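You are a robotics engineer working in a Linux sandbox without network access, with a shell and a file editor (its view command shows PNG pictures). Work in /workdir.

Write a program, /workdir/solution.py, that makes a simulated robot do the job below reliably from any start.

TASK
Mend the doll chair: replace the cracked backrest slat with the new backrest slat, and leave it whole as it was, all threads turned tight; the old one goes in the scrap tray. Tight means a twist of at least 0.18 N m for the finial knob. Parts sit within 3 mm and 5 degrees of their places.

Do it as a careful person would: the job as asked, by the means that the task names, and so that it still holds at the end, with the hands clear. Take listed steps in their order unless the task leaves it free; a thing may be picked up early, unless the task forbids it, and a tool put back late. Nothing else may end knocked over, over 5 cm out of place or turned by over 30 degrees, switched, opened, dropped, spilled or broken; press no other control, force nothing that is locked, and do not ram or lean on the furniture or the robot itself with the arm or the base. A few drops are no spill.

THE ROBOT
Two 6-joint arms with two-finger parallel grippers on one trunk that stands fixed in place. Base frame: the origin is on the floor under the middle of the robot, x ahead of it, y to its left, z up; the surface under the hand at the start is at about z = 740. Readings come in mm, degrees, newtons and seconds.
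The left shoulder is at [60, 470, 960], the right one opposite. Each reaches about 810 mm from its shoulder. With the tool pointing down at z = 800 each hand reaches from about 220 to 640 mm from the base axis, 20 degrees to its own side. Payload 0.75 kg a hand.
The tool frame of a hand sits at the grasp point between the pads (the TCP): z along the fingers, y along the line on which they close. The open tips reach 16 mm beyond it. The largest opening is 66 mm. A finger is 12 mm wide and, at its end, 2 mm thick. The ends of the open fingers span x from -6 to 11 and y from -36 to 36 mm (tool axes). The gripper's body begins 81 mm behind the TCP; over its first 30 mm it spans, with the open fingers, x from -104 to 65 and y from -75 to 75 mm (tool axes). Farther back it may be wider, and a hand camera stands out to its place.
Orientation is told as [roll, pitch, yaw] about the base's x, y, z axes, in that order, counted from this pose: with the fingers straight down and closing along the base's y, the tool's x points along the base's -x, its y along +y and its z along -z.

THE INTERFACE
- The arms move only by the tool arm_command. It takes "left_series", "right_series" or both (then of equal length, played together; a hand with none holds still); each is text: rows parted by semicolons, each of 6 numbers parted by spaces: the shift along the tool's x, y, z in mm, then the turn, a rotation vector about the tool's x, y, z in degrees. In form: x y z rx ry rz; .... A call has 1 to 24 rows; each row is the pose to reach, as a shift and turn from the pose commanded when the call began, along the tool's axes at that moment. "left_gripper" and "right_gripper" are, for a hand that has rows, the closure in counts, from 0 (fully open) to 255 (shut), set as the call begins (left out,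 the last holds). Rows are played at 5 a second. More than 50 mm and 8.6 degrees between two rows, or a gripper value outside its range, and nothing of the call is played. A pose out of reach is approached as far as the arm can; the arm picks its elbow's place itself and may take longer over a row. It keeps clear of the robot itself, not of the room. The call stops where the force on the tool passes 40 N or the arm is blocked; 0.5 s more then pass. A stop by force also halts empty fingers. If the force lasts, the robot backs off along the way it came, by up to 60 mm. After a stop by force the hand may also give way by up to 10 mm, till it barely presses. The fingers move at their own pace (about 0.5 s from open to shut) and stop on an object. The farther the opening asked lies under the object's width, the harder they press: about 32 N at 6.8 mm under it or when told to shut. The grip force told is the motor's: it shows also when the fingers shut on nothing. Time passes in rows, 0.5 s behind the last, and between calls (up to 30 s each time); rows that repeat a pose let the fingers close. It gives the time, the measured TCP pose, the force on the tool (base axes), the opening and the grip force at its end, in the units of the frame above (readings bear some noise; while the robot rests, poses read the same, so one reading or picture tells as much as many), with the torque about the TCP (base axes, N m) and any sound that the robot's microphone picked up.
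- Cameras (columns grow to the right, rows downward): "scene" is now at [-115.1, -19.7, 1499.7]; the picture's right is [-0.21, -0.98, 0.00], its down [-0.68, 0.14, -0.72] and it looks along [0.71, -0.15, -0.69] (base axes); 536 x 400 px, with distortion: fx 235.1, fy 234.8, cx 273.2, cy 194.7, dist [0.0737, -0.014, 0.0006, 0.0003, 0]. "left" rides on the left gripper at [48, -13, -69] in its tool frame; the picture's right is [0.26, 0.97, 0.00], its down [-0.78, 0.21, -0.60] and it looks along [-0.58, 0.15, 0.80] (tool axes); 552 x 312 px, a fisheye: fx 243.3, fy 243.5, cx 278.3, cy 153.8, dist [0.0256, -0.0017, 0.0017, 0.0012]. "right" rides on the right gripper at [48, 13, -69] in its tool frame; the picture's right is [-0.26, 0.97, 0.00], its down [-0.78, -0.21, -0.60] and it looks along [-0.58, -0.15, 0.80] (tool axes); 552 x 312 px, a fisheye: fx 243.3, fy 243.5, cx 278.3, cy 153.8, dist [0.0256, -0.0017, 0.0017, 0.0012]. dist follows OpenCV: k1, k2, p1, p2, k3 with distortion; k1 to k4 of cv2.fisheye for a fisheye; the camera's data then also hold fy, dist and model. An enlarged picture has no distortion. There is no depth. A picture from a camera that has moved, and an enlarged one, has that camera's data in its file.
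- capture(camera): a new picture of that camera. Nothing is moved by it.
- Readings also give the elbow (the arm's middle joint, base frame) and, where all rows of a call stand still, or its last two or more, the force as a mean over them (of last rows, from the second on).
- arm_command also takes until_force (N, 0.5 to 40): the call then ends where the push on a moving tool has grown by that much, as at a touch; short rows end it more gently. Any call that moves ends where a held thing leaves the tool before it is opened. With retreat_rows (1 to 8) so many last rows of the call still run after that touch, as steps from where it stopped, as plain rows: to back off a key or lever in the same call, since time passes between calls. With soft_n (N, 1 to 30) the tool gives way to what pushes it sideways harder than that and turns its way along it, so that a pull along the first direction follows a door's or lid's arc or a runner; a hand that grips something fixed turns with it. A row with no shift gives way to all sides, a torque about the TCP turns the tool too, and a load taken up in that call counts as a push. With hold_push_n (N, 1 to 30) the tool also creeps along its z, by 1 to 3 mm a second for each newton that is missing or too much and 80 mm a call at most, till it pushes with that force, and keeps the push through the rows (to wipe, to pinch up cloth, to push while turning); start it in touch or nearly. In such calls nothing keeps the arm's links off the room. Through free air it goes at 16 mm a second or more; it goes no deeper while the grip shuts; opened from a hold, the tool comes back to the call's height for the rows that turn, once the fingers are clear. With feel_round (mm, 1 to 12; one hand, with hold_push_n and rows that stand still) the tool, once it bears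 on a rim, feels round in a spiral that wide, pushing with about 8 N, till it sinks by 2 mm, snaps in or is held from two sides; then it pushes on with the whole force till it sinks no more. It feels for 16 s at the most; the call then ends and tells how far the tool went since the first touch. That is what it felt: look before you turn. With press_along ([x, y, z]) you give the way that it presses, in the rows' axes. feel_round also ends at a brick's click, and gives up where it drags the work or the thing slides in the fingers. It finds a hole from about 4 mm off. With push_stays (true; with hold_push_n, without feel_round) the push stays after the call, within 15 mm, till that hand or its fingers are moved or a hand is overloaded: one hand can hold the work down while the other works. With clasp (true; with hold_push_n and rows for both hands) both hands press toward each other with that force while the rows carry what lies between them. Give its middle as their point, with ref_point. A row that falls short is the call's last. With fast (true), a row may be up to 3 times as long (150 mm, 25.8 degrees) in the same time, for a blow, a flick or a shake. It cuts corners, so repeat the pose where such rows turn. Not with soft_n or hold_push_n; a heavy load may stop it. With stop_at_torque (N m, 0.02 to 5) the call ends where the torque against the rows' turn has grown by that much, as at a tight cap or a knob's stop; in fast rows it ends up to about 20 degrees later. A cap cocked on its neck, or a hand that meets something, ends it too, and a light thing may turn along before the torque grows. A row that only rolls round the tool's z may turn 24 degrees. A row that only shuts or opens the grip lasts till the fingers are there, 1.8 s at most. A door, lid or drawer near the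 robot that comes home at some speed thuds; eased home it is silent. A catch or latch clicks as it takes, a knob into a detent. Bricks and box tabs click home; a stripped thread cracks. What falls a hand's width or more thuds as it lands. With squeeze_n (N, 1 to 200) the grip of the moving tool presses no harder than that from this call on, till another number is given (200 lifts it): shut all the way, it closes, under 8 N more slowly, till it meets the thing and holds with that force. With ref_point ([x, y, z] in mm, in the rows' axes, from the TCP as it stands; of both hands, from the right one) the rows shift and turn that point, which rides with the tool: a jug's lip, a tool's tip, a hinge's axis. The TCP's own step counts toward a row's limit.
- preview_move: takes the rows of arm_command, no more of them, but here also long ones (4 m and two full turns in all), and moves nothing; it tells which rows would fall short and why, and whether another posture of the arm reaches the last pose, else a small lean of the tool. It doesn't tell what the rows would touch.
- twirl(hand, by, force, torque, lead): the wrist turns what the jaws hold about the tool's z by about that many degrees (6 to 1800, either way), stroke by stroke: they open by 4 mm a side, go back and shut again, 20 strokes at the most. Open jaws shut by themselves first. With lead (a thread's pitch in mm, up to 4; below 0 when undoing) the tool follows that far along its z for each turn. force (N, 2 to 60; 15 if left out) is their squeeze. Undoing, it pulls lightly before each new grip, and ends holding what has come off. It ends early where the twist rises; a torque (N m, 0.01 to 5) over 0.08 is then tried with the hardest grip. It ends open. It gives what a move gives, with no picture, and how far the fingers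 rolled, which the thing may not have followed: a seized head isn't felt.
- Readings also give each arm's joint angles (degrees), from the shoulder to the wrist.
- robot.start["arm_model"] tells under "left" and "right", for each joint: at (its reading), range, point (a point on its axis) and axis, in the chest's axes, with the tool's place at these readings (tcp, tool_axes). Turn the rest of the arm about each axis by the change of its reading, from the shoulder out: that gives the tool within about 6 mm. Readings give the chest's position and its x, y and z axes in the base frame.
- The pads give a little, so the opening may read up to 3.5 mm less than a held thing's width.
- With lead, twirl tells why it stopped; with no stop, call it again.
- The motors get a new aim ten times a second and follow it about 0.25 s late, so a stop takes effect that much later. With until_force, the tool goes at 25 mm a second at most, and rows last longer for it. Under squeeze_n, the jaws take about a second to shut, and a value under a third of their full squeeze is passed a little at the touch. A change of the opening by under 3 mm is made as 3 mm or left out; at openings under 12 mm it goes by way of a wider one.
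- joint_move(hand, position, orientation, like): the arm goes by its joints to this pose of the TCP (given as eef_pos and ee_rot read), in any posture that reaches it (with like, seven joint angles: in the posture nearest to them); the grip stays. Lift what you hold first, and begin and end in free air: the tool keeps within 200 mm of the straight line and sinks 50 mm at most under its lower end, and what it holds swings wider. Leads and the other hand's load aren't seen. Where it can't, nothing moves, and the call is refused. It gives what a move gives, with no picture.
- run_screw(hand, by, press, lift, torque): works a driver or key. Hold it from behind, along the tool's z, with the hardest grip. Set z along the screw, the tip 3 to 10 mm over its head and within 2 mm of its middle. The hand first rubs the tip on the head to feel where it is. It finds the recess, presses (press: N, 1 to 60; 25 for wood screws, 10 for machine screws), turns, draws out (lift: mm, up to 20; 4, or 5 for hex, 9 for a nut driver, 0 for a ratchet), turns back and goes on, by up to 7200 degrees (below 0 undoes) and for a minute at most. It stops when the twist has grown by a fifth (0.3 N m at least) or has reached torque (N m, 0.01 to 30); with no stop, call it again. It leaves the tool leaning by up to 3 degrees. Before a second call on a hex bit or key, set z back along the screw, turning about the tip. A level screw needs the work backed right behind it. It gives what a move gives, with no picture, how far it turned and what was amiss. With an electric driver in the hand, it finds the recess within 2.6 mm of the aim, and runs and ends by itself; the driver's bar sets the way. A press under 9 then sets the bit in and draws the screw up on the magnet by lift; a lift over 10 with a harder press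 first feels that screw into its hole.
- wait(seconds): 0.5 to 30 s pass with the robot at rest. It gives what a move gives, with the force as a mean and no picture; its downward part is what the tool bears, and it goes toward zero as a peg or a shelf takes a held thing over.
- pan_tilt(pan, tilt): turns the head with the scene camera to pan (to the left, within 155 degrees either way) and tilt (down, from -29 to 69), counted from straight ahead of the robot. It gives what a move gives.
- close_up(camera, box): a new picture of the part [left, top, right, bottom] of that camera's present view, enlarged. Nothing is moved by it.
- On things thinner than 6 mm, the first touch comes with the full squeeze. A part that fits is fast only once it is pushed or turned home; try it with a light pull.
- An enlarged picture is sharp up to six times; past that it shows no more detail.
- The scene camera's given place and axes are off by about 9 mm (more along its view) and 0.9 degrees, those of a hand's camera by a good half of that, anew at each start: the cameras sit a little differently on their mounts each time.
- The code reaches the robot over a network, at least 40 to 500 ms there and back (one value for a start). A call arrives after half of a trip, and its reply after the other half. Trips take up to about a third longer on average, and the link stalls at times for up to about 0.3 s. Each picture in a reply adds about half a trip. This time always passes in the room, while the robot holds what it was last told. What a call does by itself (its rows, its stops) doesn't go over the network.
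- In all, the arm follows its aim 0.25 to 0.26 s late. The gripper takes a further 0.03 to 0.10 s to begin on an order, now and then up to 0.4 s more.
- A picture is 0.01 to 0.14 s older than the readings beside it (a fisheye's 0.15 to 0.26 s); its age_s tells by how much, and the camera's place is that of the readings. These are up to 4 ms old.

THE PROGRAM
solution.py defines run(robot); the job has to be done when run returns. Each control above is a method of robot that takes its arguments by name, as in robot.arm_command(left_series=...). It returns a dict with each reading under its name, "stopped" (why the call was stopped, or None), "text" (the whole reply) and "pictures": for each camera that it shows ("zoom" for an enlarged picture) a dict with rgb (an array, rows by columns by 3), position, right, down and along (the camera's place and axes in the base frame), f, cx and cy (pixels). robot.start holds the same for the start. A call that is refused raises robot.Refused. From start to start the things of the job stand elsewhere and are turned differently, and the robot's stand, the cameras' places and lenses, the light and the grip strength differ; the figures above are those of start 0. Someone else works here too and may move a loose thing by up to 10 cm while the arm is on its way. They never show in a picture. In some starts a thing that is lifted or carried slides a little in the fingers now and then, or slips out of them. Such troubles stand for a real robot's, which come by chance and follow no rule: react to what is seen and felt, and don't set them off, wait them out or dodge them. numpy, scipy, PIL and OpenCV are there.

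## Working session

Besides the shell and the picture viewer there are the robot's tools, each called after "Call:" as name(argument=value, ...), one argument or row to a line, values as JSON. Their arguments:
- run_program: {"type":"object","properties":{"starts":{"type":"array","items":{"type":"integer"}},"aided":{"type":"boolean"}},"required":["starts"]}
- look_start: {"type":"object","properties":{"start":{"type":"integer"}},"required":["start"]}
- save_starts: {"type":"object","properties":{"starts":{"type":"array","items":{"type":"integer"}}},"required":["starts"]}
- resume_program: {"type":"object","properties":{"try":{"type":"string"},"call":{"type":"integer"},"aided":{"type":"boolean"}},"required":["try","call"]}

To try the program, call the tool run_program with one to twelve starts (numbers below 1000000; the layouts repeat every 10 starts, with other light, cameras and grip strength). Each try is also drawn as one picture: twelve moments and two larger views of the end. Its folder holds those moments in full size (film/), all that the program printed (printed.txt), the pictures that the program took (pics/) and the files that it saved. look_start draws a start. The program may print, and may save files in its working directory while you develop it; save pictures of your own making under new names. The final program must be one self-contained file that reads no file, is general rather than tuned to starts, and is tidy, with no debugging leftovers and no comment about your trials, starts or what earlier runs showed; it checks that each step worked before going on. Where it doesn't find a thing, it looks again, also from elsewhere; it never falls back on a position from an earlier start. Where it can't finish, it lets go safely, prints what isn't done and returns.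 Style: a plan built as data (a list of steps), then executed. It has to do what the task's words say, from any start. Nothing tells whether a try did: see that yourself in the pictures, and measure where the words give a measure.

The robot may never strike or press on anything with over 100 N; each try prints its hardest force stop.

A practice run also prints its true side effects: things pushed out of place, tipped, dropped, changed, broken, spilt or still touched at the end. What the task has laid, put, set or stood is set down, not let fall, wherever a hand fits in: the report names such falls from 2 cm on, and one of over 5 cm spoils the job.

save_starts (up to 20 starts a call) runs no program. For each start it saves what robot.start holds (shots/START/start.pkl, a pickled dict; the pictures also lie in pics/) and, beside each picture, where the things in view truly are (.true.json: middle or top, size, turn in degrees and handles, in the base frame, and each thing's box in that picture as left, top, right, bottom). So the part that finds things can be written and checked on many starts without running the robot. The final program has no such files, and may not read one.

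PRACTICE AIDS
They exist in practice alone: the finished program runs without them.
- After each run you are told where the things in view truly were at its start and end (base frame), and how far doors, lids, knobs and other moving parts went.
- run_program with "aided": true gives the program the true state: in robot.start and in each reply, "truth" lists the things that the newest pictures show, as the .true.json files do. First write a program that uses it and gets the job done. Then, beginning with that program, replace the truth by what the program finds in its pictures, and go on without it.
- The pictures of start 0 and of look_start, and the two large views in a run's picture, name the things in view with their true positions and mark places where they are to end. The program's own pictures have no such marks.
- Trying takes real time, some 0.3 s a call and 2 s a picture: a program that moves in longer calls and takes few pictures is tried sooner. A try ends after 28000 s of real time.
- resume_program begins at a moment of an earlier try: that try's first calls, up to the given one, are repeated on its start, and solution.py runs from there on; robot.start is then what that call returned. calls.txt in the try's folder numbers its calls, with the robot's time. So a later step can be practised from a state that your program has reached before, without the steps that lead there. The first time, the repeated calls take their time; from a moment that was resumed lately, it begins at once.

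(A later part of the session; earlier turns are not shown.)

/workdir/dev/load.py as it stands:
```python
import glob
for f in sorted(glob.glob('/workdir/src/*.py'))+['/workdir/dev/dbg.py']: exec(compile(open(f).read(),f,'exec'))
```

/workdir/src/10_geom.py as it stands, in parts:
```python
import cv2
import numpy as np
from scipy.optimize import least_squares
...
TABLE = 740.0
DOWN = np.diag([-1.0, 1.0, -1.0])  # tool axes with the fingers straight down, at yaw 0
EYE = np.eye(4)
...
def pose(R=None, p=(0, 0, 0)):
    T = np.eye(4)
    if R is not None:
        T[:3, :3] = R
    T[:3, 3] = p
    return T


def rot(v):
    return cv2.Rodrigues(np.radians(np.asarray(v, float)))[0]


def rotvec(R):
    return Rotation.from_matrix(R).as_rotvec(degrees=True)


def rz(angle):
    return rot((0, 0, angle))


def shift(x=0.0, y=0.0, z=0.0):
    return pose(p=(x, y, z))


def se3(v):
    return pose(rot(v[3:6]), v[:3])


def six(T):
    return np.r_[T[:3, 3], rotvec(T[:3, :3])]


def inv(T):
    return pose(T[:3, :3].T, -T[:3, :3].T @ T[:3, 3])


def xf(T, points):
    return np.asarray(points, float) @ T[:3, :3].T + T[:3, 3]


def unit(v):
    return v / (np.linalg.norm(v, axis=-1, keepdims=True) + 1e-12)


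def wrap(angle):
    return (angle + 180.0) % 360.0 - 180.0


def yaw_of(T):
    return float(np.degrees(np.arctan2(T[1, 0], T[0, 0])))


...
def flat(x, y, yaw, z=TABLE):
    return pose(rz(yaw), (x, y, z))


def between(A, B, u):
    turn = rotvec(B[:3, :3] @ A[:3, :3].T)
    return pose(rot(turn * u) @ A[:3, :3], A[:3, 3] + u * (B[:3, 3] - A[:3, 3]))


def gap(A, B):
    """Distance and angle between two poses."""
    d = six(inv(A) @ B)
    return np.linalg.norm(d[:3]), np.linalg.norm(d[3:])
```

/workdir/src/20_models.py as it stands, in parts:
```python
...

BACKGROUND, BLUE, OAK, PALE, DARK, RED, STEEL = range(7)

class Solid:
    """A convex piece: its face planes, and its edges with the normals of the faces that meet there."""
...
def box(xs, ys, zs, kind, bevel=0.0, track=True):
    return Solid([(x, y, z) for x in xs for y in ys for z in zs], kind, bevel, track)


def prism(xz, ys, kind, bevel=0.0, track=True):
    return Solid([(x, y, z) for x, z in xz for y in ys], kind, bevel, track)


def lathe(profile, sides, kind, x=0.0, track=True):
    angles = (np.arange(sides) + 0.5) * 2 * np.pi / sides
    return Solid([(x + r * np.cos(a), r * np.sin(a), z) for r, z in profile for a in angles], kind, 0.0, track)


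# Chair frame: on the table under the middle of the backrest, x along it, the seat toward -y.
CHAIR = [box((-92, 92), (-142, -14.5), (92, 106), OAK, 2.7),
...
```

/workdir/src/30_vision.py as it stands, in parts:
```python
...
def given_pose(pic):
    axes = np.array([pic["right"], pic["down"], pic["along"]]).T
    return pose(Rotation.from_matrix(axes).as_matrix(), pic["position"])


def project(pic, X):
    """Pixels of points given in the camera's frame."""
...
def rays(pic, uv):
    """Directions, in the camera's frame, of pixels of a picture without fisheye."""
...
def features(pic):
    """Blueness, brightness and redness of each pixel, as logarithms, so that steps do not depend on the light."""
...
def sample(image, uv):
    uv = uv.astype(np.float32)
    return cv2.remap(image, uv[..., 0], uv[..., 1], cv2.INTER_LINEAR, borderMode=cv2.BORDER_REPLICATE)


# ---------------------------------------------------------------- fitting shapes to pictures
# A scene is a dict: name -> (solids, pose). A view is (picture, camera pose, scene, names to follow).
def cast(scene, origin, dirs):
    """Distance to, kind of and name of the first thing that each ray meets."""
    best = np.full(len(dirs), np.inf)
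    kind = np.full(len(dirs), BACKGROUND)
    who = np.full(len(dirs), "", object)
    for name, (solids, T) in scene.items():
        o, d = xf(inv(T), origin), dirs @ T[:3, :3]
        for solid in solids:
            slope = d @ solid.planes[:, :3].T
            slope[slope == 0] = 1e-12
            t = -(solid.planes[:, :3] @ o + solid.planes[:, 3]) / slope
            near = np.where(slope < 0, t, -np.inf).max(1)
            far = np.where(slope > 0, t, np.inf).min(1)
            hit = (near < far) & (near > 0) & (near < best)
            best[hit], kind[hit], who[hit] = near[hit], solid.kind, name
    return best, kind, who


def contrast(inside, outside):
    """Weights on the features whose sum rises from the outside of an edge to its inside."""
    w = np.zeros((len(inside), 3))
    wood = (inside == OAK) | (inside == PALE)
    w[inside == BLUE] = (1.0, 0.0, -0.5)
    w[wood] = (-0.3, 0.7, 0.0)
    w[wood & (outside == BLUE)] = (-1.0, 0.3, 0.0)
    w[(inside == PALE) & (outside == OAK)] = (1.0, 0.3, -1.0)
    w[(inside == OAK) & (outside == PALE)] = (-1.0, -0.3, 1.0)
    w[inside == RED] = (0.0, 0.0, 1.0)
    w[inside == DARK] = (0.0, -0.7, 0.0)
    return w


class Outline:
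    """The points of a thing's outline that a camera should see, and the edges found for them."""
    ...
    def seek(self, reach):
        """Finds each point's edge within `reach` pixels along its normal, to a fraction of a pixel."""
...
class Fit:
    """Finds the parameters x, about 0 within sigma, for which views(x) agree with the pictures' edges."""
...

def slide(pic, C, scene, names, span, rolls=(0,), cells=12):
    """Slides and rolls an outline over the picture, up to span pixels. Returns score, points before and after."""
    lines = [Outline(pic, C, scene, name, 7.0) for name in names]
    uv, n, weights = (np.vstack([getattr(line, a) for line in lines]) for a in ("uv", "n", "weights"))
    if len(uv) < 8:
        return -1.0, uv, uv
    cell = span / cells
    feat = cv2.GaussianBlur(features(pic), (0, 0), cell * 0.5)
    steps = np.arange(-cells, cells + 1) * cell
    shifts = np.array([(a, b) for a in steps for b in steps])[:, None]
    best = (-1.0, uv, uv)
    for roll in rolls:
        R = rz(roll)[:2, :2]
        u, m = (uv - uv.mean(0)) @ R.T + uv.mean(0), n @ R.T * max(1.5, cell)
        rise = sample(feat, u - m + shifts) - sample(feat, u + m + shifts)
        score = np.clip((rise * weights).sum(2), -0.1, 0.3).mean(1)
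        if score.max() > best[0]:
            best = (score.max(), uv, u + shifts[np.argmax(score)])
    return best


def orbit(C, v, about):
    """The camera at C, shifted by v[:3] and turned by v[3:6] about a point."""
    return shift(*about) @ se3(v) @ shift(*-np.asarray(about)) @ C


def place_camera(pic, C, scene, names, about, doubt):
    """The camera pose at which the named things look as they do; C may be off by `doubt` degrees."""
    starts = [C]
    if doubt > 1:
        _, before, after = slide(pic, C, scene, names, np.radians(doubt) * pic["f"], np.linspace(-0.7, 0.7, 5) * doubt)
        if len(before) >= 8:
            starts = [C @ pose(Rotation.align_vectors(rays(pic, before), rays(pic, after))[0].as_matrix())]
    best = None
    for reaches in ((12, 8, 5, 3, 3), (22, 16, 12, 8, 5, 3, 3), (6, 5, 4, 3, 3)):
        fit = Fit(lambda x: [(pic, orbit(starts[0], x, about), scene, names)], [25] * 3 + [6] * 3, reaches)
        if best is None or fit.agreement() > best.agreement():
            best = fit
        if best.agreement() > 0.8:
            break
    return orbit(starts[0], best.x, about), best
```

View /workdir/pics/s2.png

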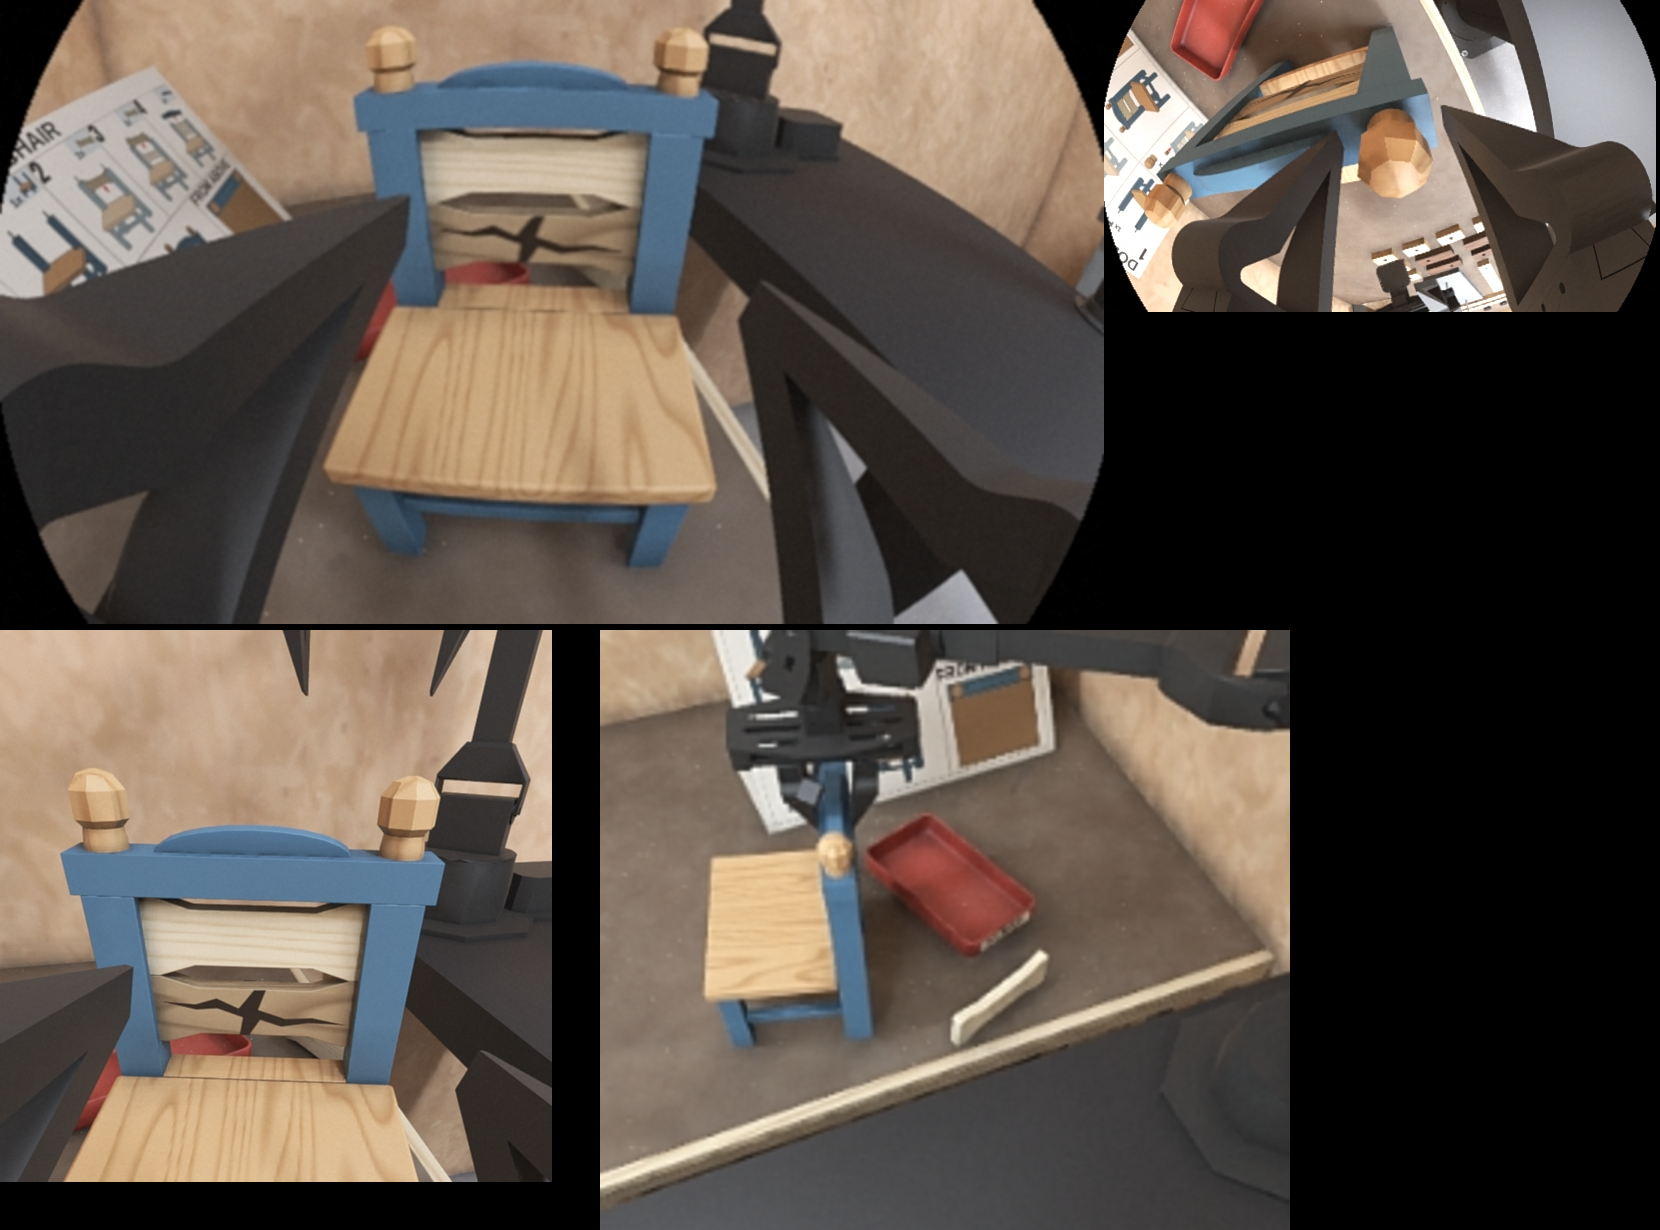

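```bash
cd /workdir && mkdir -p dev/old && cp -r src dev/old/src_ctx2 && python3 - <<'E'
s=open('src/20_models.py').read()
head=s[:s.index('# Chair frame:')]
head=head.replace("BACKGROUND, BLUE, OAK, PALE, DARK, RED, STEEL = range(7)","BOARD, WALL, BLUE, OAK, PALE, DARK, RED, STEEL = range(8)  # kinds of surface")
body='''class Shape:
    """A thing made of convex pieces, standing on z = 0. It looks the same after a turn by `period`.
    It is held with the tool at `grip`, and the fingers then read about `width`."""

    def __init__(self, solids, period=360, grip=(0, 0, 0), width=0.0):
        self.solids, self.period, self.width = solids, period, width
        self.grip = pose(rz(180) @ DOWN, grip)
        self.blocks = np.array([(solid.points.min(0), solid.points.max(0)) for solid in solids])
        low, high = self.blocks[:, 0].min(0), self.blocks[:, 1].max(0)
        self.corners = np.array(list(product(*zip(low, high))))
        self.middle, self.size = (low + high) / 2, high - low
        self.skin = np.vstack([np.linspace(a, b, 2 + int(np.linalg.norm(b - a) / 14))
                               for solid in solids for a, b in solid.edges[:, :2]])

    def distance(self, points):
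        """From the nearest of the points to the boxes round the pieces."""
        beyond = np.maximum(self.blocks[:, 0] - points[:, None], points[:, None] - self.blocks[:, 1])
        return np.linalg.norm(np.maximum(beyond, 0), axis=2).min()


def chair_shape():
    """The origin lies under the middle of the backrest, x runs along it, and the seat points to -y."""
    solids = [box((-92, 92), (-142, -14.5), (92, 106), OAK, 2.7),
              box((-61, 61), (-14.5, 14), (92, 106), OAK, track=False),
              box((-64, 64), (-129, -119), (38, 52), BLUE, track=False),
              box((-61, 61), (-5, 5), (38, 52), BLUE, track=False)]
    for s in (-1, 1):
        solids += [box((s * 61, s * 89), (-14, 14), (0, 221), BLUE, 0.3),
                   box((s * 64, s * 86), (-135, -113), (0, 92), BLUE, 0.3),
                   box((s * 70, s * 80), (-113, -14), (38, 52), BLUE, track=False),
                   box((s * 72, s * 78), (-3, 3), (221, 249), STEEL, track=False)]
    return Shape(solids, 360, (-4, 0, 241), 27.0)


def rail_shape():
    ridge = [(48 * np.cos(a), 20 + 11.5 * np.sin(a)) for a in np.linspace(0, np.pi, 11)]
    return Shape([box((-94, 94), (-14, 14), (0, 20), BLUE, 0.3), prism(ridge, (-7, 7), BLUE)], 180, (-4, 0, 22), 27.0)


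def slat_shape():
    flare = ((34, 15.5), (54, 23), (66, 23), (68, 21))
    ends = [prism([(s * x, 23 + t * z) for x, z in flare for t in (-1, 1)], (-6, 6), PALE) for s in (-1, 1)]
    return Shape([box((-34, 34), (-6, 6), (7.5, 38.5), PALE)] + ends, 180, (-4, 0, 44), 10.6)


def knob_shape():
    head = lathe([(11.5, 11), (15.15, 14.3), (15.15, 26.5), (10.8, 31.7), (3, 34)], 8, OAK)
    return Shape([head, lathe([(11, 0), (11, 3), (10.3, 11)], 16, OAK)], 45, (0, 0, 27), 26.0)


def tray_shape():
    def ring(inset, z):
        x, y = 100 - inset, 55 - inset
        half = [(x - 8, -y), (x, 8 - y), (x, y - 8), (x - 8, y)]
        return [(s * a, s * b, z) for s in (1, -1) for a, b in half]

    rings = np.array([ring(0, 30), ring(3, 30), ring(3, 0), ring(6, 0)])
    walls = [Solid(np.vstack([rings[:, k - 1], rings[:, k]]), RED) for k in range(8)]
    return Shape([Solid(ring(4, 0) + ring(4, 4), RED, track=False)] + walls, 180)


def finger(side, opening, length, track):
    """The end of a finger, in the tool's frame, back to `length` mm from its tip."""
    u = length / 20.0
    sections = [((-0.93, 9.1), (-0.09, 1.49), 16.93),
                ((-0.93 - 7.42 * u, 9.1 + 3.32 * u), (-0.09 + 2.0 * u, 1.49 + 10.27 * u), 16.93 - length)]
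    return Solid([(x, side * (opening / 2 + y), z) for xs, ys, z in sections for x in xs for y in ys], DARK, 0.0, track)


def hand_shape(opening):
    blocks = [((-28, 28), (-76, 76), (-113, -80)), ((-106, -25), (-26, 26), (-145, -80)),
              ((-28, 28), (-32, 32), (-235, -110)), ((25, 68), (-28, 28), (-110, -80))]
    blocks += [((-20, 20), (s * opening / 2, s * (opening / 2 + 34)), (-80, -30)) for s in (-1, 1)]
    fingers = [finger(side, opening, 60.0, False) for side in (-1, 1)]
    return Shape([box(*block, DARK, track=False) for block in blocks] + fingers)


CHAIR, RAIL, SLAT, KNOB, TRAY = chair_shape(), rail_shape(), slat_shape(), knob_shape(), tray_shape()
HAND = hand_shape(44)
LOWER_SLOT, UPPER_SLOT, POST_TOP, RAIL_TOP, STUD_TIP = 128.0, 174.0, 221.0, 241.0, 249.0  # heights on the chair
STUD_X, THREAD, PITCH = 75.0, 6.0, 1.0
TRAY_FLOOR = 4.0


'''
head=head.replace('''def lathe(profile, sides, kind, x=0.0, track=True):
    angles = (np.arange(sides) + 0.5) * 2 * np.pi / sides
    return Solid([(x + r * np.cos(a), r * np.sin(a), z) for r, z in profile for a in angles], kind, 0.0, track)
''','''def lathe(profile, sides, kind):
    angles = (np.arange(sides) + 0.5) * 2 * np.pi / sides
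    return Solid([(r * np.cos(a), r * np.sin(a), z) for r, z in profile for a in angles], kind)
''').replace('''def prism(xz, ys, kind, bevel=0.0, track=True):
    return Solid([(x, y, z) for x, z in xz for y in ys], kind, bevel, track)''','''def prism(xz, ys, kind):
    return Solid([(x, y, z) for x, z in xz for y in ys], kind)''')
open('src/20_models.py','w').write(head+body)

g=open('src/10_geom.py').read()
g=g.replace("import cv2\n","from itertools import product\n\nimport cv2\n",1)
open('src/10_geom.py','w').write(g)

v=open('src/30_vision.py').read()
v=v.replace("    kind = np.full(len(dirs), BACKGROUND)\n","    kind = np.where(dirs[:, 2] < -0.35, BOARD, WALL)\n")
v=v.replace('''    w[(inside == PALE) & (outside == OAK)] = (1.0, 0.3, -1.0)
    w[(inside == OAK) & (outside == PALE)] = (-1.0, -0.3, 1.0)
''','''    w[wood & (outside == RED)] = (0.0, 0.3, -1.0)
    w[(inside == PALE) & ((outside == OAK) | (outside == WALL))] = (1.0, 0.3, -1.0)
    w[(inside == OAK) & ((outside == PALE) | (outside == WALL))] = (-1.0, -0.3, 1.0)
''')
a=v.index('def slide('); b=v.index('def orbit(')
v=v[:a]+'''def slide(pic, C, scene, names, span, rolls=(0,), cells=10):
    """Slides and rolls an outline over the picture, up to span pixels. Returns score, points before and after."""
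    lines = [Outline(pic, C, scene, name, 7.0) for name in names]
    uv, n, weights = (np.vstack([getattr(line, a) for line in lines]) for a in ("uv", "n", "weights"))
    best = (-1.0, uv, uv)
    if len(uv) < 8:
        return best
    cell = span / cells
    blur = max(1, round(cell))
    if ("blurred", blur) not in pic:
        pic["blurred", blur] = cv2.GaussianBlur(features(pic), (0, 0), blur * 0.5)
    feat = pic["blurred", blur]
    share = np.exp(4 * (n @ n.T - 1)).sum(1) ** -0.5  # short ends count nearly as much as long sides
    shifts = np.array(list(product(np.arange(-cells, cells + 1) * cell, repeat=2)))[:, None]
    for roll in rolls:
        R = rz(roll)[:2, :2]
        u, m = (uv - uv.mean(0)) @ R.T + uv.mean(0), n @ R.T * max(1.5, cell)
        rise = sample(feat, u - m + shifts) - sample(feat, u + m + shifts)
        score = np.clip(np.einsum("spk,pk->sp", rise, weights), -0.1, 0.3) @ share / share.sum()
        if score.max() > best[0]:
            best = (score.max(), uv, u + shifts[np.argmax(score)])
    return best


def guesses(pic, C, others, shape, near, radius, turns):
    """Poses within a radius of `near`, and turned from it by one of `turns`, at which the picture may show the
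    shape. Only places of its colour are tried. The likeliest come first."""
    first = shape.solids[0]
    low, high = shape.blocks[0]
    mark = np.r_[(low + high)[:2] / 2, high[2]]
    centre, tile = xf(near, mark), np.clip(0.6 * shape.size.max(), 40, 100)
    count = int(radius / tile + 0.99)
    tiles = np.array([(a, b, 0) for a, b in product(range(-count, count + 1), repeat=2)]) * tile
    tiles = centre + tiles[np.linalg.norm(tiles, axis=1) < radius + tile / 2]
    inner = np.array([(a, b, 0) for a, b in product(np.linspace(-0.5, 0.5, 9), repeat=2)]) * tile
    spots = (tiles[:, None] + inner).reshape(-1, 3)
    seen = xf(inv(C), spots)
    uv = project(pic, seen)
    shown = (seen[:, 2] > 20) & (uv > 0).all(1) & (uv < pic["rgb"].shape[1::-1]).all(1)
    shown &= np.isinf(cast(others, C[:3, 3], unit(spots - C[:3, 3]))[0])
    if not shown.any():
        return []
    level = sample(features(pic), uv[None])[0] @ contrast(np.array([first.kind]), np.array([BOARD]))[0]
    likely = (shown & (level > np.percentile(level[shown], 25) + 0.3)).reshape(len(tiles), -1).any(1)
    found = []
    for place in tiles[likely]:
        span = 0.55 * tile * pic["f"] / xf(inv(C), place)[2]
        tries = []
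        for turn in turns:
            R = rz(turn) @ near[:3, :3]
            score, before, after = slide(pic, C, {"it": (shape.solids, pose(R, place - R @ mark))}, ["it"], span)
            if score > 0:
                pixel = project(pic, xf(inv(C), place)) + (after - before).mean(0)
                ray = C[:3, :3] @ rays(pic, pixel)[0]
                tries.append((score, pose(R, C[:3, 3] + ray * (place[2] - C[2, 3]) / ray[2] - R @ mark)))
        found += sorted(tries, key=lambda t: -t[0])[:2]
    return [T for _, T in sorted(found, key=lambda t: -t[0])[:8]]


'''+v[b:]
v=v.replace("doubt) * pic[\"f\"], np.linspace(-0.7, 0.7, 5) * doubt)","doubt) * pic[\"f\"], np.linspace(-0.7, 0.7, 5) * doubt, 12)")
open('src/30_vision.py','w').write(v.rstrip()+"\n\n\n")
E
cat > src/40_arm.py <<'E'
# ---------------------------------------------------------------- the arms

JOINTS = [0, 1, 3, 4, 5, 6]  # the readings' third joint does not move
STICK = np.array([0.30, 0.50, 0.42, 0.33, 0.15, 0.30])  # how far a command must lead a joint to move it
CREEP = np.array([0.25, 0.40, 0.50, 0.25, 0.05, 0.15])  # how far a slowly moving joint trails its command
SAG = np.array([0.0, -0.25, -0.05, 0.0, -0.1, 0.0])  # the lead that holds a joint against its weight
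TRAVEL = TABLE + 320  # at this height of the tool a held part passes over the chair
FAST_ROLL = 23.9


class Trouble(Exception):
    """A step did not work."""


class Arm:
    """One arm. Poses given to it and told by it are true ones: readings corrected by `offsets`."""

    def __init__(self, robot, hand):
        self.robot, self.hand = robot, hand
        model, chest = robot.start["arm_model"][hand], np.array(robot.start["chest position"])
        self.zero, self.limits = np.array(model["at"])[JOINTS], np.array(model["range"])[JOINTS]
        self.points, self.axes = np.array(model["point"])[JOINTS] + chest, unit(np.array(model["axis"])[JOINTS])
        self.tool = pose(Rotation.from_matrix(np.array(model["tool_axes"]).T).as_matrix(), model["tcp"] + chest)
        self.shoulder = self.points[1]
        self.offsets, self.lead = np.zeros(6), SAG
        self.take(robot.start)
        self.resync()
        self.lens = robot.start["pictures"][hand]
        self.mount = self.given_mount = inv(self.read) @ given_pose(self.lens)

    def chain(self, q):
        """Tool pose, joint axes and points on them at the joint angles q."""
        T, axes, points = EYE, [], []
        for axis, point, angle in zip(self.axes, self.points, q - self.zero):
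            axes.append(T[:3, :3] @ axis)
            points.append(xf(T, point))
            R = rot(axis * angle)
            T = T @ pose(R, point - R @ point)
        return T @ self.tool, np.array(axes), np.array(points)

    def solve(self, T, q):
        """Joint angles near q for the tool pose T, and how far they miss it."""
        for _ in range(30):
            F, axes, points = self.chain(q)
            miss = np.r_[T[:3, 3] - F[:3, 3], 3.5 * rotvec(T[:3, :3] @ F[:3, :3].T)]
            if np.abs(miss).max() < 1e-3:
                break
            J = np.vstack([np.radians(np.cross(axes, F[:3, 3] - points)).T, 3.5 * axes.T])
            step = np.linalg.solve(J.T @ J + 1e-3 * np.eye(6), J.T @ miss)
            q = q + step * min(1.0, 20 / np.abs(step).max())
        return q, np.abs(miss).max()

    def bearing(self, T):
        return np.degrees(np.arctan2(T[1, 3] - self.shoulder[1], T[0, 3] - self.shoulder[0]))

    def angles(self, T, near=None):
        """Joint readings at which the tool is truly at T, near the given ones or else in the usual posture.
        None where T is out of reach."""
        if near is None:
            seed = self.zero.copy()
            seed[0] += wrap(self.bearing(T) - self.bearing(self.tool)) * self.axes[0, 2]
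            F, axes, _ = self.chain(seed)
            seed[5] += rotvec(T[:3, :3] @ F[:3, :3].T) @ axes[5]
            q, miss = self.solve(T, seed)
            q[5] = wrap(q[5])
        else:
            q, miss = self.solve(T, near + self.offsets)
        q = q - self.offsets
        inside = (q > self.limits[:, 0] + 2).all() and (q < self.limits[:, 1] - 2).all()
        bent = q[2] > 14 and q[1] > -24  # the elbow is not straight, and the upper arm does not lean far back
        return q if miss < 0.1 and inside and bent else None

    def reaches(self, *poses):
        return all(self.angles(T) is not None for T in poses)

    def take(self, reply):
        self.reply = reply
        R = Rotation.from_euler("xyz", self.reading("ee_rot"), degrees=True).as_matrix() @ DOWN
        self.read = pose(R, self.reading("eef_pos"))
        self.q = self.solve(self.read, np.array(self.reading("joint angles"))[JOINTS])[0]
        self.pose = self.chain(self.q + self.offsets)[0]

    def reading(self, name):
        return self.reply[f"{self.hand}_{name}"]

    def resync(self):
        """After a stop the robot takes the pose that it reads as the commanded one."""
        self.commanded, self.goal = self.read, self.pose

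    def send(self, rows, opening=None, **options):
        """Commands rows of shifts and turns. Returns why they were stopped, or None."""
        for first in range(0, len(rows), 24):
            back = inv(se3(rows[first - 1])) if first else EYE
            part = [six(back @ se3(row)) if first else row for row in rows[first:first + 24]]
            options[f"{self.hand}_series"] = "; ".join(" ".join(f"{v:.3f}" for v in row) for row in part)
            if opening is not None:
                options[f"{self.hand}_gripper"] = int(round(255 * (1 - opening / 66)))
            self.take(self.robot.arm_command(**options))
            if self.reply["stopped"]:
                self.resync()
                return self.reply["stopped"]
            self.commanded = self.commanded @ se3(part[-1])
        return None

    def play(self, joint_rows, opening=None):
        why = self.send([six(inv(self.commanded) @ self.chain(q)[0]) for q in joint_rows], opening)
        if why:
            raise Trouble(f"the {self.hand} arm was stopped: {why}")

    def path(self, poses, step, turn):
        """Joint readings along straight lines from the present goal through the poses."""
        A, rows = self.goal, [self.solve(self.goal, self.q + self.offsets)[0] - self.offsets]
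        for B in poses:
            far, angle = gap(A, B)
            count = max(1, int(np.ceil(max(far / step, angle / turn))))
            for k in range(1, count + 1):
                rows.append(self.angles(between(A, B, k / count), rows[-1]))
                if rows[-1] is None:
                    raise Trouble(f"the {self.hand} arm does not reach {np.round(B[:3, 3])}")
            A = B
        return np.array(rows)

    def move(self, *poses, step=40.0, turn=7.5, opening=None):
        """Moves in straight lines, leading each joint by its friction."""
        q = self.path(poses, step, turn)
        rows = list(q[1:] + SAG + STICK * np.clip(np.diff(q, axis=0) / 0.05, -1, 1))
        self.goal, self.lead = poses[-1], SAG
        self.play(rows + [rows[-1], q[-1] + SAG], opening)

    def settle(self, T, points, within):
        """Brings the tool to rest at T, until the points that ride with it lie that near their places. A joint
        trails by the same amount whenever it creeps up from the same side, so the run-up is repeated with a
        corrected lead. It comes from the side from which the joint will go on when the tool sinks."""
        if gap(self.goal, T)[0] > 15 or gap(self.goal, T)[1] > 2:
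            self.move(T, step=15, turn=4)
        target, lower = self.path([T, shift(z=-1) @ T], 100, 20)[-2:]
        side = np.where(lower - target < -0.02, -1.0, 1.0)
        if self.lead is SAG:
            self.lead = SAG + side * CREEP
        self.goal = T
        run_up = np.r_[1, np.linspace(1, 0, 8), 0][:, None] * side * 1.5
        for k in range(5):
            self.play(target + self.lead - run_up)
            miss = (xf(self.pose, points) - xf(T, points)) * (1, 1, 0.5)
            if np.linalg.norm(miss, axis=1).max() < within:
                break
            self.lead = self.lead + (target - self.q) * (0.9 if k == 0 else 0.6)

    def sink(self, T, step=3.0):
        """Goes on slowly to T with the lead that settling has found."""
        q = self.path([T], step, 1.0)[1:] + self.lead
        self.goal = T
        self.play(list(q) + [q[-1]])

    def grip(self, opening):
        why = self.send(np.zeros((3, 6)), opening)
        if why:
            raise Trouble(f"the {self.hand} hand was stopped: {why}")

    def roll(self, by, step=FAST_ROLL, wait=0, **options):
        """Turns the wrist's last joint alone, after `wait` still rows. Returns why it was stopped, or None."""
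        rolls = [0] * wait + list(np.linspace(0, by, 1 + max(1, int(np.ceil(abs(by) / step))))[1:])
        self.goal = self.goal @ pose(rz(by))
        return self.send([(0, 0, 0, 0, 0, angle) for angle in rolls], **options)

    def overhead(self, T):
        """T raised to the travelling height, and drawn in as far as the arm's reach asks."""
        inward = rz(self.bearing(T)) @ (-1, 0, 0)
        for far in range(0, 200, 15):
            high = shift(*(far * inward + (0, 0, max(0, TRAVEL - T[2, 3])))) @ T
            q = self.angles(high)
            if q is not None and q[2] > 25:
                return high
        raise Trouble(f"the {self.hand} arm does not reach over {np.round(T[:3, 3])}")

    def travel(self, T, opening=None):
        """Goes up, across and down to T."""
        over = self.overhead(T)
        if self.goal[2, 3] < TRAVEL - 10:
            self.move(self.overhead(self.goal), opening=opening)
        spin = self.angles(over)[5] - self.q[5]
        if abs(spin) > 90 and self.roll(spin - np.sign(spin) * 70):
            raise Trouble(f"the {self.hand} wrist was stopped")
        self.move(over, opening=opening)
        if gap(over, T)[0] > 1:
            self.move(T, step=35 if gap(over, T)[0] > 100 else 15)


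E
cat > src/50_bench.py <<'E'
# ---------------------------------------------------------------- what stands on the table, and the eyes on it

# How far a thing may be from where it is believed to be, in its own axes (mm and degrees), by what it rests on.
DOUBT = {"table": (10, 10, 1, 0.4, 0.4, 10), "chair": (2, 2, 5, 1.5, 1.5, 2), "hand": (4, 0.7, 5, 1, 6, 1)}
CAMERA_DOUBT = {"right": (0.3, 0.1), "left": (3, 0.8), "scene": (1.5, 0.15)}
RECOGNISED = 0.6  # share of an outline that must lie on edges in the pictures
CHAIR_CENTRE = np.array([0, -40, 150.0])
BACKREST = np.array(list(product((-95, 95), (-14, 14), (106, 280))))
CELL, CELLS = 10.0, 70  # the map of the table reaches this many cells from the right shoulder


class Thing:
    """A shape that rests `on` the table, the chair or the right hand, at the pose `at` in that frame."""

    def __init__(self, shape, on, at):
        self.shape, self.on, self.at = shape, on, at


class Bench:
    def __init__(self, robot):
        self.robot = robot
        self.left, self.right = Arm(robot, "left"), Arm(robot, "right")
        self.lenses = dict(robot.start["pictures"])
        self.head = given_pose(self.lenses["scene"])
        self.head_fix = EYE
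        self.things = {}
        self.floor = TABLE

    # ------------------------------------------------------------ where things are

    def where(self, name, trial=None):
        thing = self.things[name]
        at = (trial or {}).get(name, thing.at)
        if thing.on == "table":
            return at
        return (self.right.pose if thing.on == "hand" else self.where("chair", trial)) @ at

    def note(self, name, on, T):
        thing = self.things[name]
        thing.on, thing.at = on, EYE
        thing.at = inv(self.where(name)) @ T

    def standing(self, T, height=0.0):
        return flat(T[0, 3], T[1, 3], yaw_of(T), self.floor + height)

    def resting_on(self, base):
        return [name for name, thing in self.things.items() if thing.on == base]

    def with_riders(self, name):
        return [name] + self.resting_on(name)

    def scene(self, trial=None):
        return {name: (thing.shape.solids, self.where(name, trial)) for name, thing in self.things.items()}

    def hands(self):
        return {arm.hand: (hand_shape(arm.reading("opening")).solids, arm.pose) for arm in (self.left, self.right)}

    def clearance(self, points, names):
        gaps = [self.things[name].shape.distance(xf(inv(self.where(name)), points)) for name in names]
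        return min(gaps, default=np.inf)

    def others(self, name):
        return [other for other in self.things if other not in self.with_riders(name)]

    # ------------------------------------------------------------ pictures

    def camera(self, name):
        if name == "scene":
            return self.head_fix @ self.head
        arm = self.left if name == "left" else self.right
        return arm.pose @ arm.mount

    def turn_head(self, pan, tilt):
        self.robot.pan_tilt(pan=pan, tilt=tilt)
        self.lenses["scene"] = self.robot.capture(camera="scene")["pictures"]["scene"]
        self.head = given_pose(self.lenses["scene"])

    def shot(self, camera, points, margin=8):
        """An enlarged picture round the points, with the camera's name and pose."""
        lens, C = self.lenses[camera], self.camera(camera)
        height, width = lens["rgb"].shape[:2]
        rim = 0 if camera == "scene" else 65  # the far sides of a fisheye do not enlarge well
        uv = project(lens, xf(inv(C), points))
        low = np.clip(uv.min(0) - margin, (rim, 0), (width - rim - 41, height - 41))
        high = np.clip(uv.max(0) + margin, low + 40, (width - rim - 1, height - 1))
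        reply = self.robot.close_up(camera=camera, box=[int(v) for v in (*low, *high)])
        return camera, reply["pictures"]["zoom"], C

    def fit(self, shots, names, first=None, reaches=(14, 9, 6, 4, 3, 3)):
        """Fits the named things to the pictures. Returns their poses, as `at`, and the fit."""
        start = {name: (first or {}).get(name, self.things[name].at) for name in names}
        about = xf(self.where(names[0], start), self.things[names[0]].shape.middle)
        hands = self.hands()
        sigma = []
        for name in names:
            thing = self.things[name]
            sigma += DOUBT[thing.on][:5] + (10 if thing.shape is KNOB else DOUBT[thing.on][5],)
        sigma += [doubt for camera, _, _ in shots for doubt in np.repeat(CAMERA_DOUBT[camera], 3)]

        def poses(x):
            return {name: start[name] @ orbit(EYE, v, self.things[name].shape.middle)
                    for name, v in zip(names, x.reshape(-1, 6))}

        def views(x):
            scene = {**self.scene(poses(x)), **hands}
            return [(pic, orbit(C, v, about), scene, names)
                    for (_, pic, C), v in zip(shots, x.reshape(-1, 6)[len(names):])]

        fit = Fit(views, sigma, reaches)
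        return poses(fit.x), fit

    def look(self, names, cameras, points, alternatives=()):
        """Measures the named things anew. If they are not recognised about where they are believed to be, the
        last of them is also tried at the alternatives, which are moves in its own frame. Tells if all were seen."""
        shots = [self.shot(camera, points) for camera in cameras]
        last, middle = self.things[names[-1]].at, self.things[names[-1]].shape.middle
        tries = []
        for move in [np.zeros(6), *alternatives]:
            at, fit = self.fit(shots, names, {names[-1]: last @ orbit(EYE, move, middle)})
            tries.append((min(fit.agreement(name) for name in names), at))
            if tries[-1][0] > RECOGNISED + 0.1:
                break
        agreement, at = max(tries, key=lambda t: t[0])
        if agreement > RECOGNISED:
            for name in names:
                self.things[name].at = at[name]
        return agreement > RECOGNISED

    def search(self, shot, name, near, radius, turn=180):
        """Seeks a standing thing within a radius and a turn of `near`. Tells if it was found."""
        thing, (_, pic, C) = self.things[name], shot
        turn = min(turn, thing.shape.period / 2)
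        turns = np.linspace(-turn, turn, 2 * int(np.ceil(turn / 10)) + 1)
        scene = self.scene()
        others = {other: scene[other] for other in self.others(name)}
        best = (RECOGNISED, None)
        for guess in guesses(pic, C, others, thing.shape, near, radius, turns):
            pixels = 10 * pic["f"] / np.linalg.norm(guess[:3, 3] - C[:3, 3])
            at, fit = self.fit([shot], [name], {name: guess}, np.r_[np.geomspace(max(pixels, 6), 3, 5), 3])
            if fit.agreement() > best[0]:
                best = (fit.agreement(), at[name])
            if best[0] > 0.85:
                break
        if best[1] is not None:
            thing.at = best[1]
        return best[1] is not None

    # ------------------------------------------------------------ calibration

    def sight_chair(self, camera, doubt):
        """The camera's pose in the chair's frame, from a new picture; None where the chair is not recognised."""
        W = self.where("chair")
        arm = self.left if camera == "left" else self.right
        points = xf(W, np.vstack([CHAIR.corners * (1, 1, 0.45), BACKREST]))
        if camera == "right":
            points = np.vstack([points, xf(arm.pose, list(product((-6, 12), (-36, 36), (2, 18))))])
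        _, pic, C = self.shot(camera, points, 2 * doubt)
        scene = {name: (self.things[name].shape.solids, inv(W) @ self.where(name)) for name in self.with_riders("chair")}
        names = [name for name in ("chair", "rail") if name in scene]
        C, fit = place_camera(pic, inv(W) @ C, scene, names, CHAIR_CENTRE, doubt)
        if camera != "scene":
            scene["hand"] = (hand_shape(arm.reading("opening")).solids, C @ inv(arm.mount))
            C, fit = place_camera(pic, C, scene, names, CHAIR_CENTRE, 0)
        return (pic, C, fit) if fit.agreement() > 0.7 else None

    def calibrate(self, sightings):
        """Finds the right arm's joint offsets, its camera's mount and the chair's place from sightings of the
        chair, each with the joint readings and the opening. The fingertips in the pictures tie the mount down."""
        arm, W = self.right, self.where("chair")

        def weight(information, mm, degrees):
            spread = np.linalg.inv(information) + np.diag(np.repeat([mm, degrees], 3) ** 2)
            return np.linalg.cholesky(np.linalg.inv(spread)).T

        def chair(x):
            return shift(*x[:3]) @ W @ pose(rz(x[3]))

        def misses(x, tips):
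            rows = [x / [100, 100, 1, 30, 6, 6, 6, 0.6, 0.6, 0.6, 0.01, 0.6, 0.8, 4, 4, 4]]
            for (_, C, _, q, _), w in zip(sightings, weights):
                camera = inv(chair(x)) @ arm.chain(q + x[10:])[0] @ arm.given_mount @ se3(x[4:10])
                rows.append(w @ six(shift(*-CHAIR_CENTRE) @ camera @ inv(C) @ shift(*CHAIR_CENTRE)))
            return np.concatenate(rows + [w @ (x[4:10] - mount) for mount, w in tips])

        weights = [weight(fit.information, 0.3, 0.08) for _, _, fit, _, _ in sightings]
        x = least_squares(misses, np.zeros(16), loss="soft_l1", args=([],)).x
        ends = [(pic, {"tips": ([finger(s, opening, length, length == 20) for s in (-1, 1) for length in (20, 40)], EYE)})
                for pic, _, _, _, opening in sightings]
        fit = Fit(lambda v: [(pic, arm.given_mount @ se3(x[4:10] + v), scene, ["tips"]) for pic, scene in ends],
                  [2, 2, 2, 0.4, 0.4, 0.4], (14, 10, 6, 4, 3), spacing=3)
        if fit.agreement() > RECOGNISED:
            tips = [(x[4:10] + fit.x, weight(fit.information / 4, 0.15, 0.05))]
            x = least_squares(misses, x, loss="soft_l1", args=(tips,)).x
        arm.offsets, arm.mount = x[10:], arm.given_mount @ se3(x[4:10])
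        arm.take(arm.reply)
        arm.goal = arm.pose
        self.things["chair"].at, self.floor = chair(x), chair(x)[2, 3]

    def align_head(self):
        """Moves the head camera, and what it has found, into the right arm's frame."""
        _, pic, C = self.shot("scene", xf(self.where("chair"), np.vstack([CHAIR.corners, BACKREST])), 12)
        scene, about = {**self.scene(), **self.hands()}, xf(self.where("chair"), CHAIR_CENTRE)
        _, before, after = slide(pic, C, scene, ["chair", "rail"], np.radians(3) * pic["f"], (-2, 0, 2), 12)
        aside = np.r_[(before - after).mean(0), 0] * xf(inv(C), about)[2] / pic["f"]
        fit = Fit(lambda x: [(pic, orbit(C, x, about), scene, ["chair", "rail"])], [30, 30, 10, 1, 1, 3],
                  (16, 12, 8, 5, 3, 3), np.r_[C[:3, :3] @ aside, 0, 0, 0])
        if fit.agreement() < RECOGNISED:
            raise Trouble("the head camera does not recognise the chair")
        fix = orbit(EYE, fit.x, about)
        self.head_fix = fix @ self.head_fix
        for name in self.resting_on("table"):
            if name != "chair":
                self.things[name].at = self.standing(fix @ self.things[name].at)

    # ------------------------------------------------------------ the map of the table

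    def map_table(self, pic):
        """Notes for each cell how far the bare table reaches round it, and how far the room for the hand, which
        also has the space in front of the table."""
        C, steps = self.camera("scene"), np.arange(-CELLS, CELLS + 1) * CELL
        cells = np.array([(x, y, 0) for x in steps for y in steps]) + np.r_[self.right.shoulder[:2], self.floor]
        uv = project(pic, xf(inv(C), cells))
        shown = (uv > 0).all(1) & (uv < pic["rgb"].shape[1::-1]).all(1)
        hidden = np.isfinite(cast(self.scene(), C[:3, 3], unit(cells - C[:3, 3]))[0])
        feat = sample(features(pic), uv[None])[0]
        apart = np.min([np.linalg.norm(cells - self.where(name)[:3, 3], axis=1) for name in self.resting_on("table")], 0)
        change = feat - np.median(feat[shown & ~hidden & (apart < 150)], axis=0)
        bare = shown & (change > (-0.2, -0.9, -0.1)).all(1) & (change < (0.17, 0.35, 0.15)).all(1)
        grid, kernel = (len(steps), len(steps)), np.ones((3, 3), np.uint8)
        table = bare.reshape(grid).astype(np.uint8) | cv2.dilate(hidden.reshape(grid).astype(np.uint8), kernel)
        _, labels = cv2.connectedComponents(cv2.morphologyEx(table, cv2.MORPH_OPEN, kernel), connectivity=4)
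        table = (labels == labels.flat[np.argmin(apart)]).astype(np.uint8)
        table = cv2.morphologyEx(table, cv2.MORPH_CLOSE, kernel)
        room = np.maximum.accumulate(table[::-1], axis=0)[::-1].copy()
        self.maps = {name: CELL * (cv2.distanceTransform(mask, cv2.DIST_L2, 5) - cv2.distanceTransform(1 - mask, cv2.DIST_L2, 5))
                     for name, mask in (("table", table), ("room", room))}

    def margin(self, which, points):
        """How far the points lie within the "table" or the "room"."""
        cell = (points[:, :2] - self.right.shoulder[:2]) / CELL + CELLS
        return float(sample(self.maps[which], cell[None, :, ::-1]).min()) - CELL / 2


E
cat > dev/dbg.py <<'E'
import pickle, time
from PIL import Image
np.set_printoptions(precision=2, suppress=True, linewidth=160)
def draw(pic, C, scene, names, k=1):
    im = cv2.resize(pic['rgb'], None, fx=k, fy=k, interpolation=cv2.INTER_CUBIC) if k != 1 else pic['rgb'].copy()
    im = np.ascontiguousarray(im)
    for n in names:
        L = Outline(pic, C, scene, n, 4.0 / k)
        if not len(L.P): continue
        L.seek(3); good = (np.abs(L.miss(C, scene)) < 1.2) & (L.trust > .2)
        for u, g in zip(L.uv, good):
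            u = np.round((u + 0.5) * k - 0.5).astype(int); im[u[1]:u[1]+2, u[0]:u[0]+2] = (0, 255, 0) if g else (255, 0, 255)
    return im
def truth(r, name):
    t = r['truth']; t = t['things'] if isinstance(t, dict) else t
    return [x for x in t if x['name'] == name]
def slim(p): return {k: v for k, v in p.items() if isinstance(k, str) and k not in ('features', 'colour')}
def sheet(rows,name):
    R=[]
    for r in rows:
        h=max(i.shape[0] for i in r); R.append(np.hstack([np.pad(i,((0,h-i.shape[0]),(0,4),(0,0))) for i in r]))
    w=max(i.shape[1] for i in R); Image.fromarray(np.vstack([np.pad(i,((0,4),(0,w-i.shape[1]),(0,0))) for i in R])).save(name)
E
cat > dev/f1.py <<'E'
exec(open('/workdir/dev/load.py').read())
import types
ims=[]
for s in (10,11,12,13,18,19):
    lens,z,t=pickle.load(open(f'runs/021_start{s}/area.pkl','rb'))
    st=pickle.load(open(f'shots/{s}/start.pkl','rb'))
    b=Bench(types.SimpleNamespace(start=st)); b.head=given_pose(z); b.hands=lambda:{}
    shot=('scene',z,b.camera('scene')); mid=flat(430,-250,-90)
    for name,shape in (('chair',CHAIR),('tray',TRAY),('new slat',SLAT)):
        b.things[name]=Thing(shape,'table',mid)
        if name=='chair':
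            for n,sh,at in (('rail',RAIL,shift(z=221)),('k0',KNOB,shift(75,0,241)),('k1',KNOB,shift(-75,0,241)),('u',SLAT,shift(z=174)),('l',SLAT,shift(z=128))): b.things[n]=Thing(sh,'chair',at)
        t0=time.time(); ok=b.search(shot,name,mid,380); T=b.where(name)
        tt=[x for x in t if x['name']=={'chair':'crest rail','tray':'scrap tray','new slat':'backrest slat'}[name]][0]
        print(s,name,ok,round(b.fit([shot],[name],reaches=(3,))[1].agreement(),2),T[:3,3]-tt['centre'],round(yaw_of(T)-tt['yaw'],1),round(time.time()-t0,1))
    b.map_table(z)
    im=draw(z,shot[2],b.scene(),list(b.things))
    for which,col in (('table',(255,255,0)),('room',(0,255,255))):
        m=b.maps[which]; i,j=np.nonzero((m>0)&(m<11))
        for u in project(z,xf(inv(shot[2]),np.c_[(i-CELLS)*CELL+60,(j-CELLS)*CELL-470,0*i+740])): cv2.circle(im,tuple(int(v) for v in u),1 if which=='room' else 2,col,-1)
    ims.append(im)
sheet([ims[:2],ims[2:4],ims[4:]],'pics/s.png')
E
python3 dev/f1.py
```

```text
10 chair True 0.85 [  -0.01    9.53 -236.14] 0.6 5.6
10 tray True 0.66 [  1.75   6.66 -15.02] 271.3 0.5
10 new slat True 0.97 [ -0.37   6.41 -22.79] -0.5 1.6
11 chair True 0.82 [  25.95   -7.49 -235.37] -0.1 5.1
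11 tray True 0.71 [ 39.12 -13.3  -14.7 ] -89.0 0.8
11 new slat True 0.94 [ 32.39 -12.01 -22.86] 0.4 1.4
12 chair True 0.71 [   7.55  -10.81 -236.29] 0.1 6.0
12 tray True 0.85 [ 12.41 -18.6  -14.63] -90.0 0.7
12 new slat True 1.0 [  9.46 -16.35 -22.73] -0.0 1.3
13 chair True 0.97 [  -4.65  -11.87 -238.22] 0.6 5.5
13 tray True 0.61 [ -4.76  -9.83 -15.35] 90.6 0.7
13 new slat True 0.94 [ -4.33 -11.22 -22.96] 1.2 1.2
18 chair True 0.96 [  -6.66    7.62 -237.22] 0.1 4.8
18 tray True 0.72 [-10.66   7.37 -14.94] 90.8 0.7
18 new slat True 1.0 [ -7.78   7.08 -23.05] 0.1 1.4
19 chair False 0.06 [   2. -194. -237.] -10.0 5.9
19 tray True 1.0 [ 60.46  44.8  -15.06] -7.3 0.4
19 new slat True 1.0 [ -2.69  -3.23 -23.05] 0.2 1.5
```

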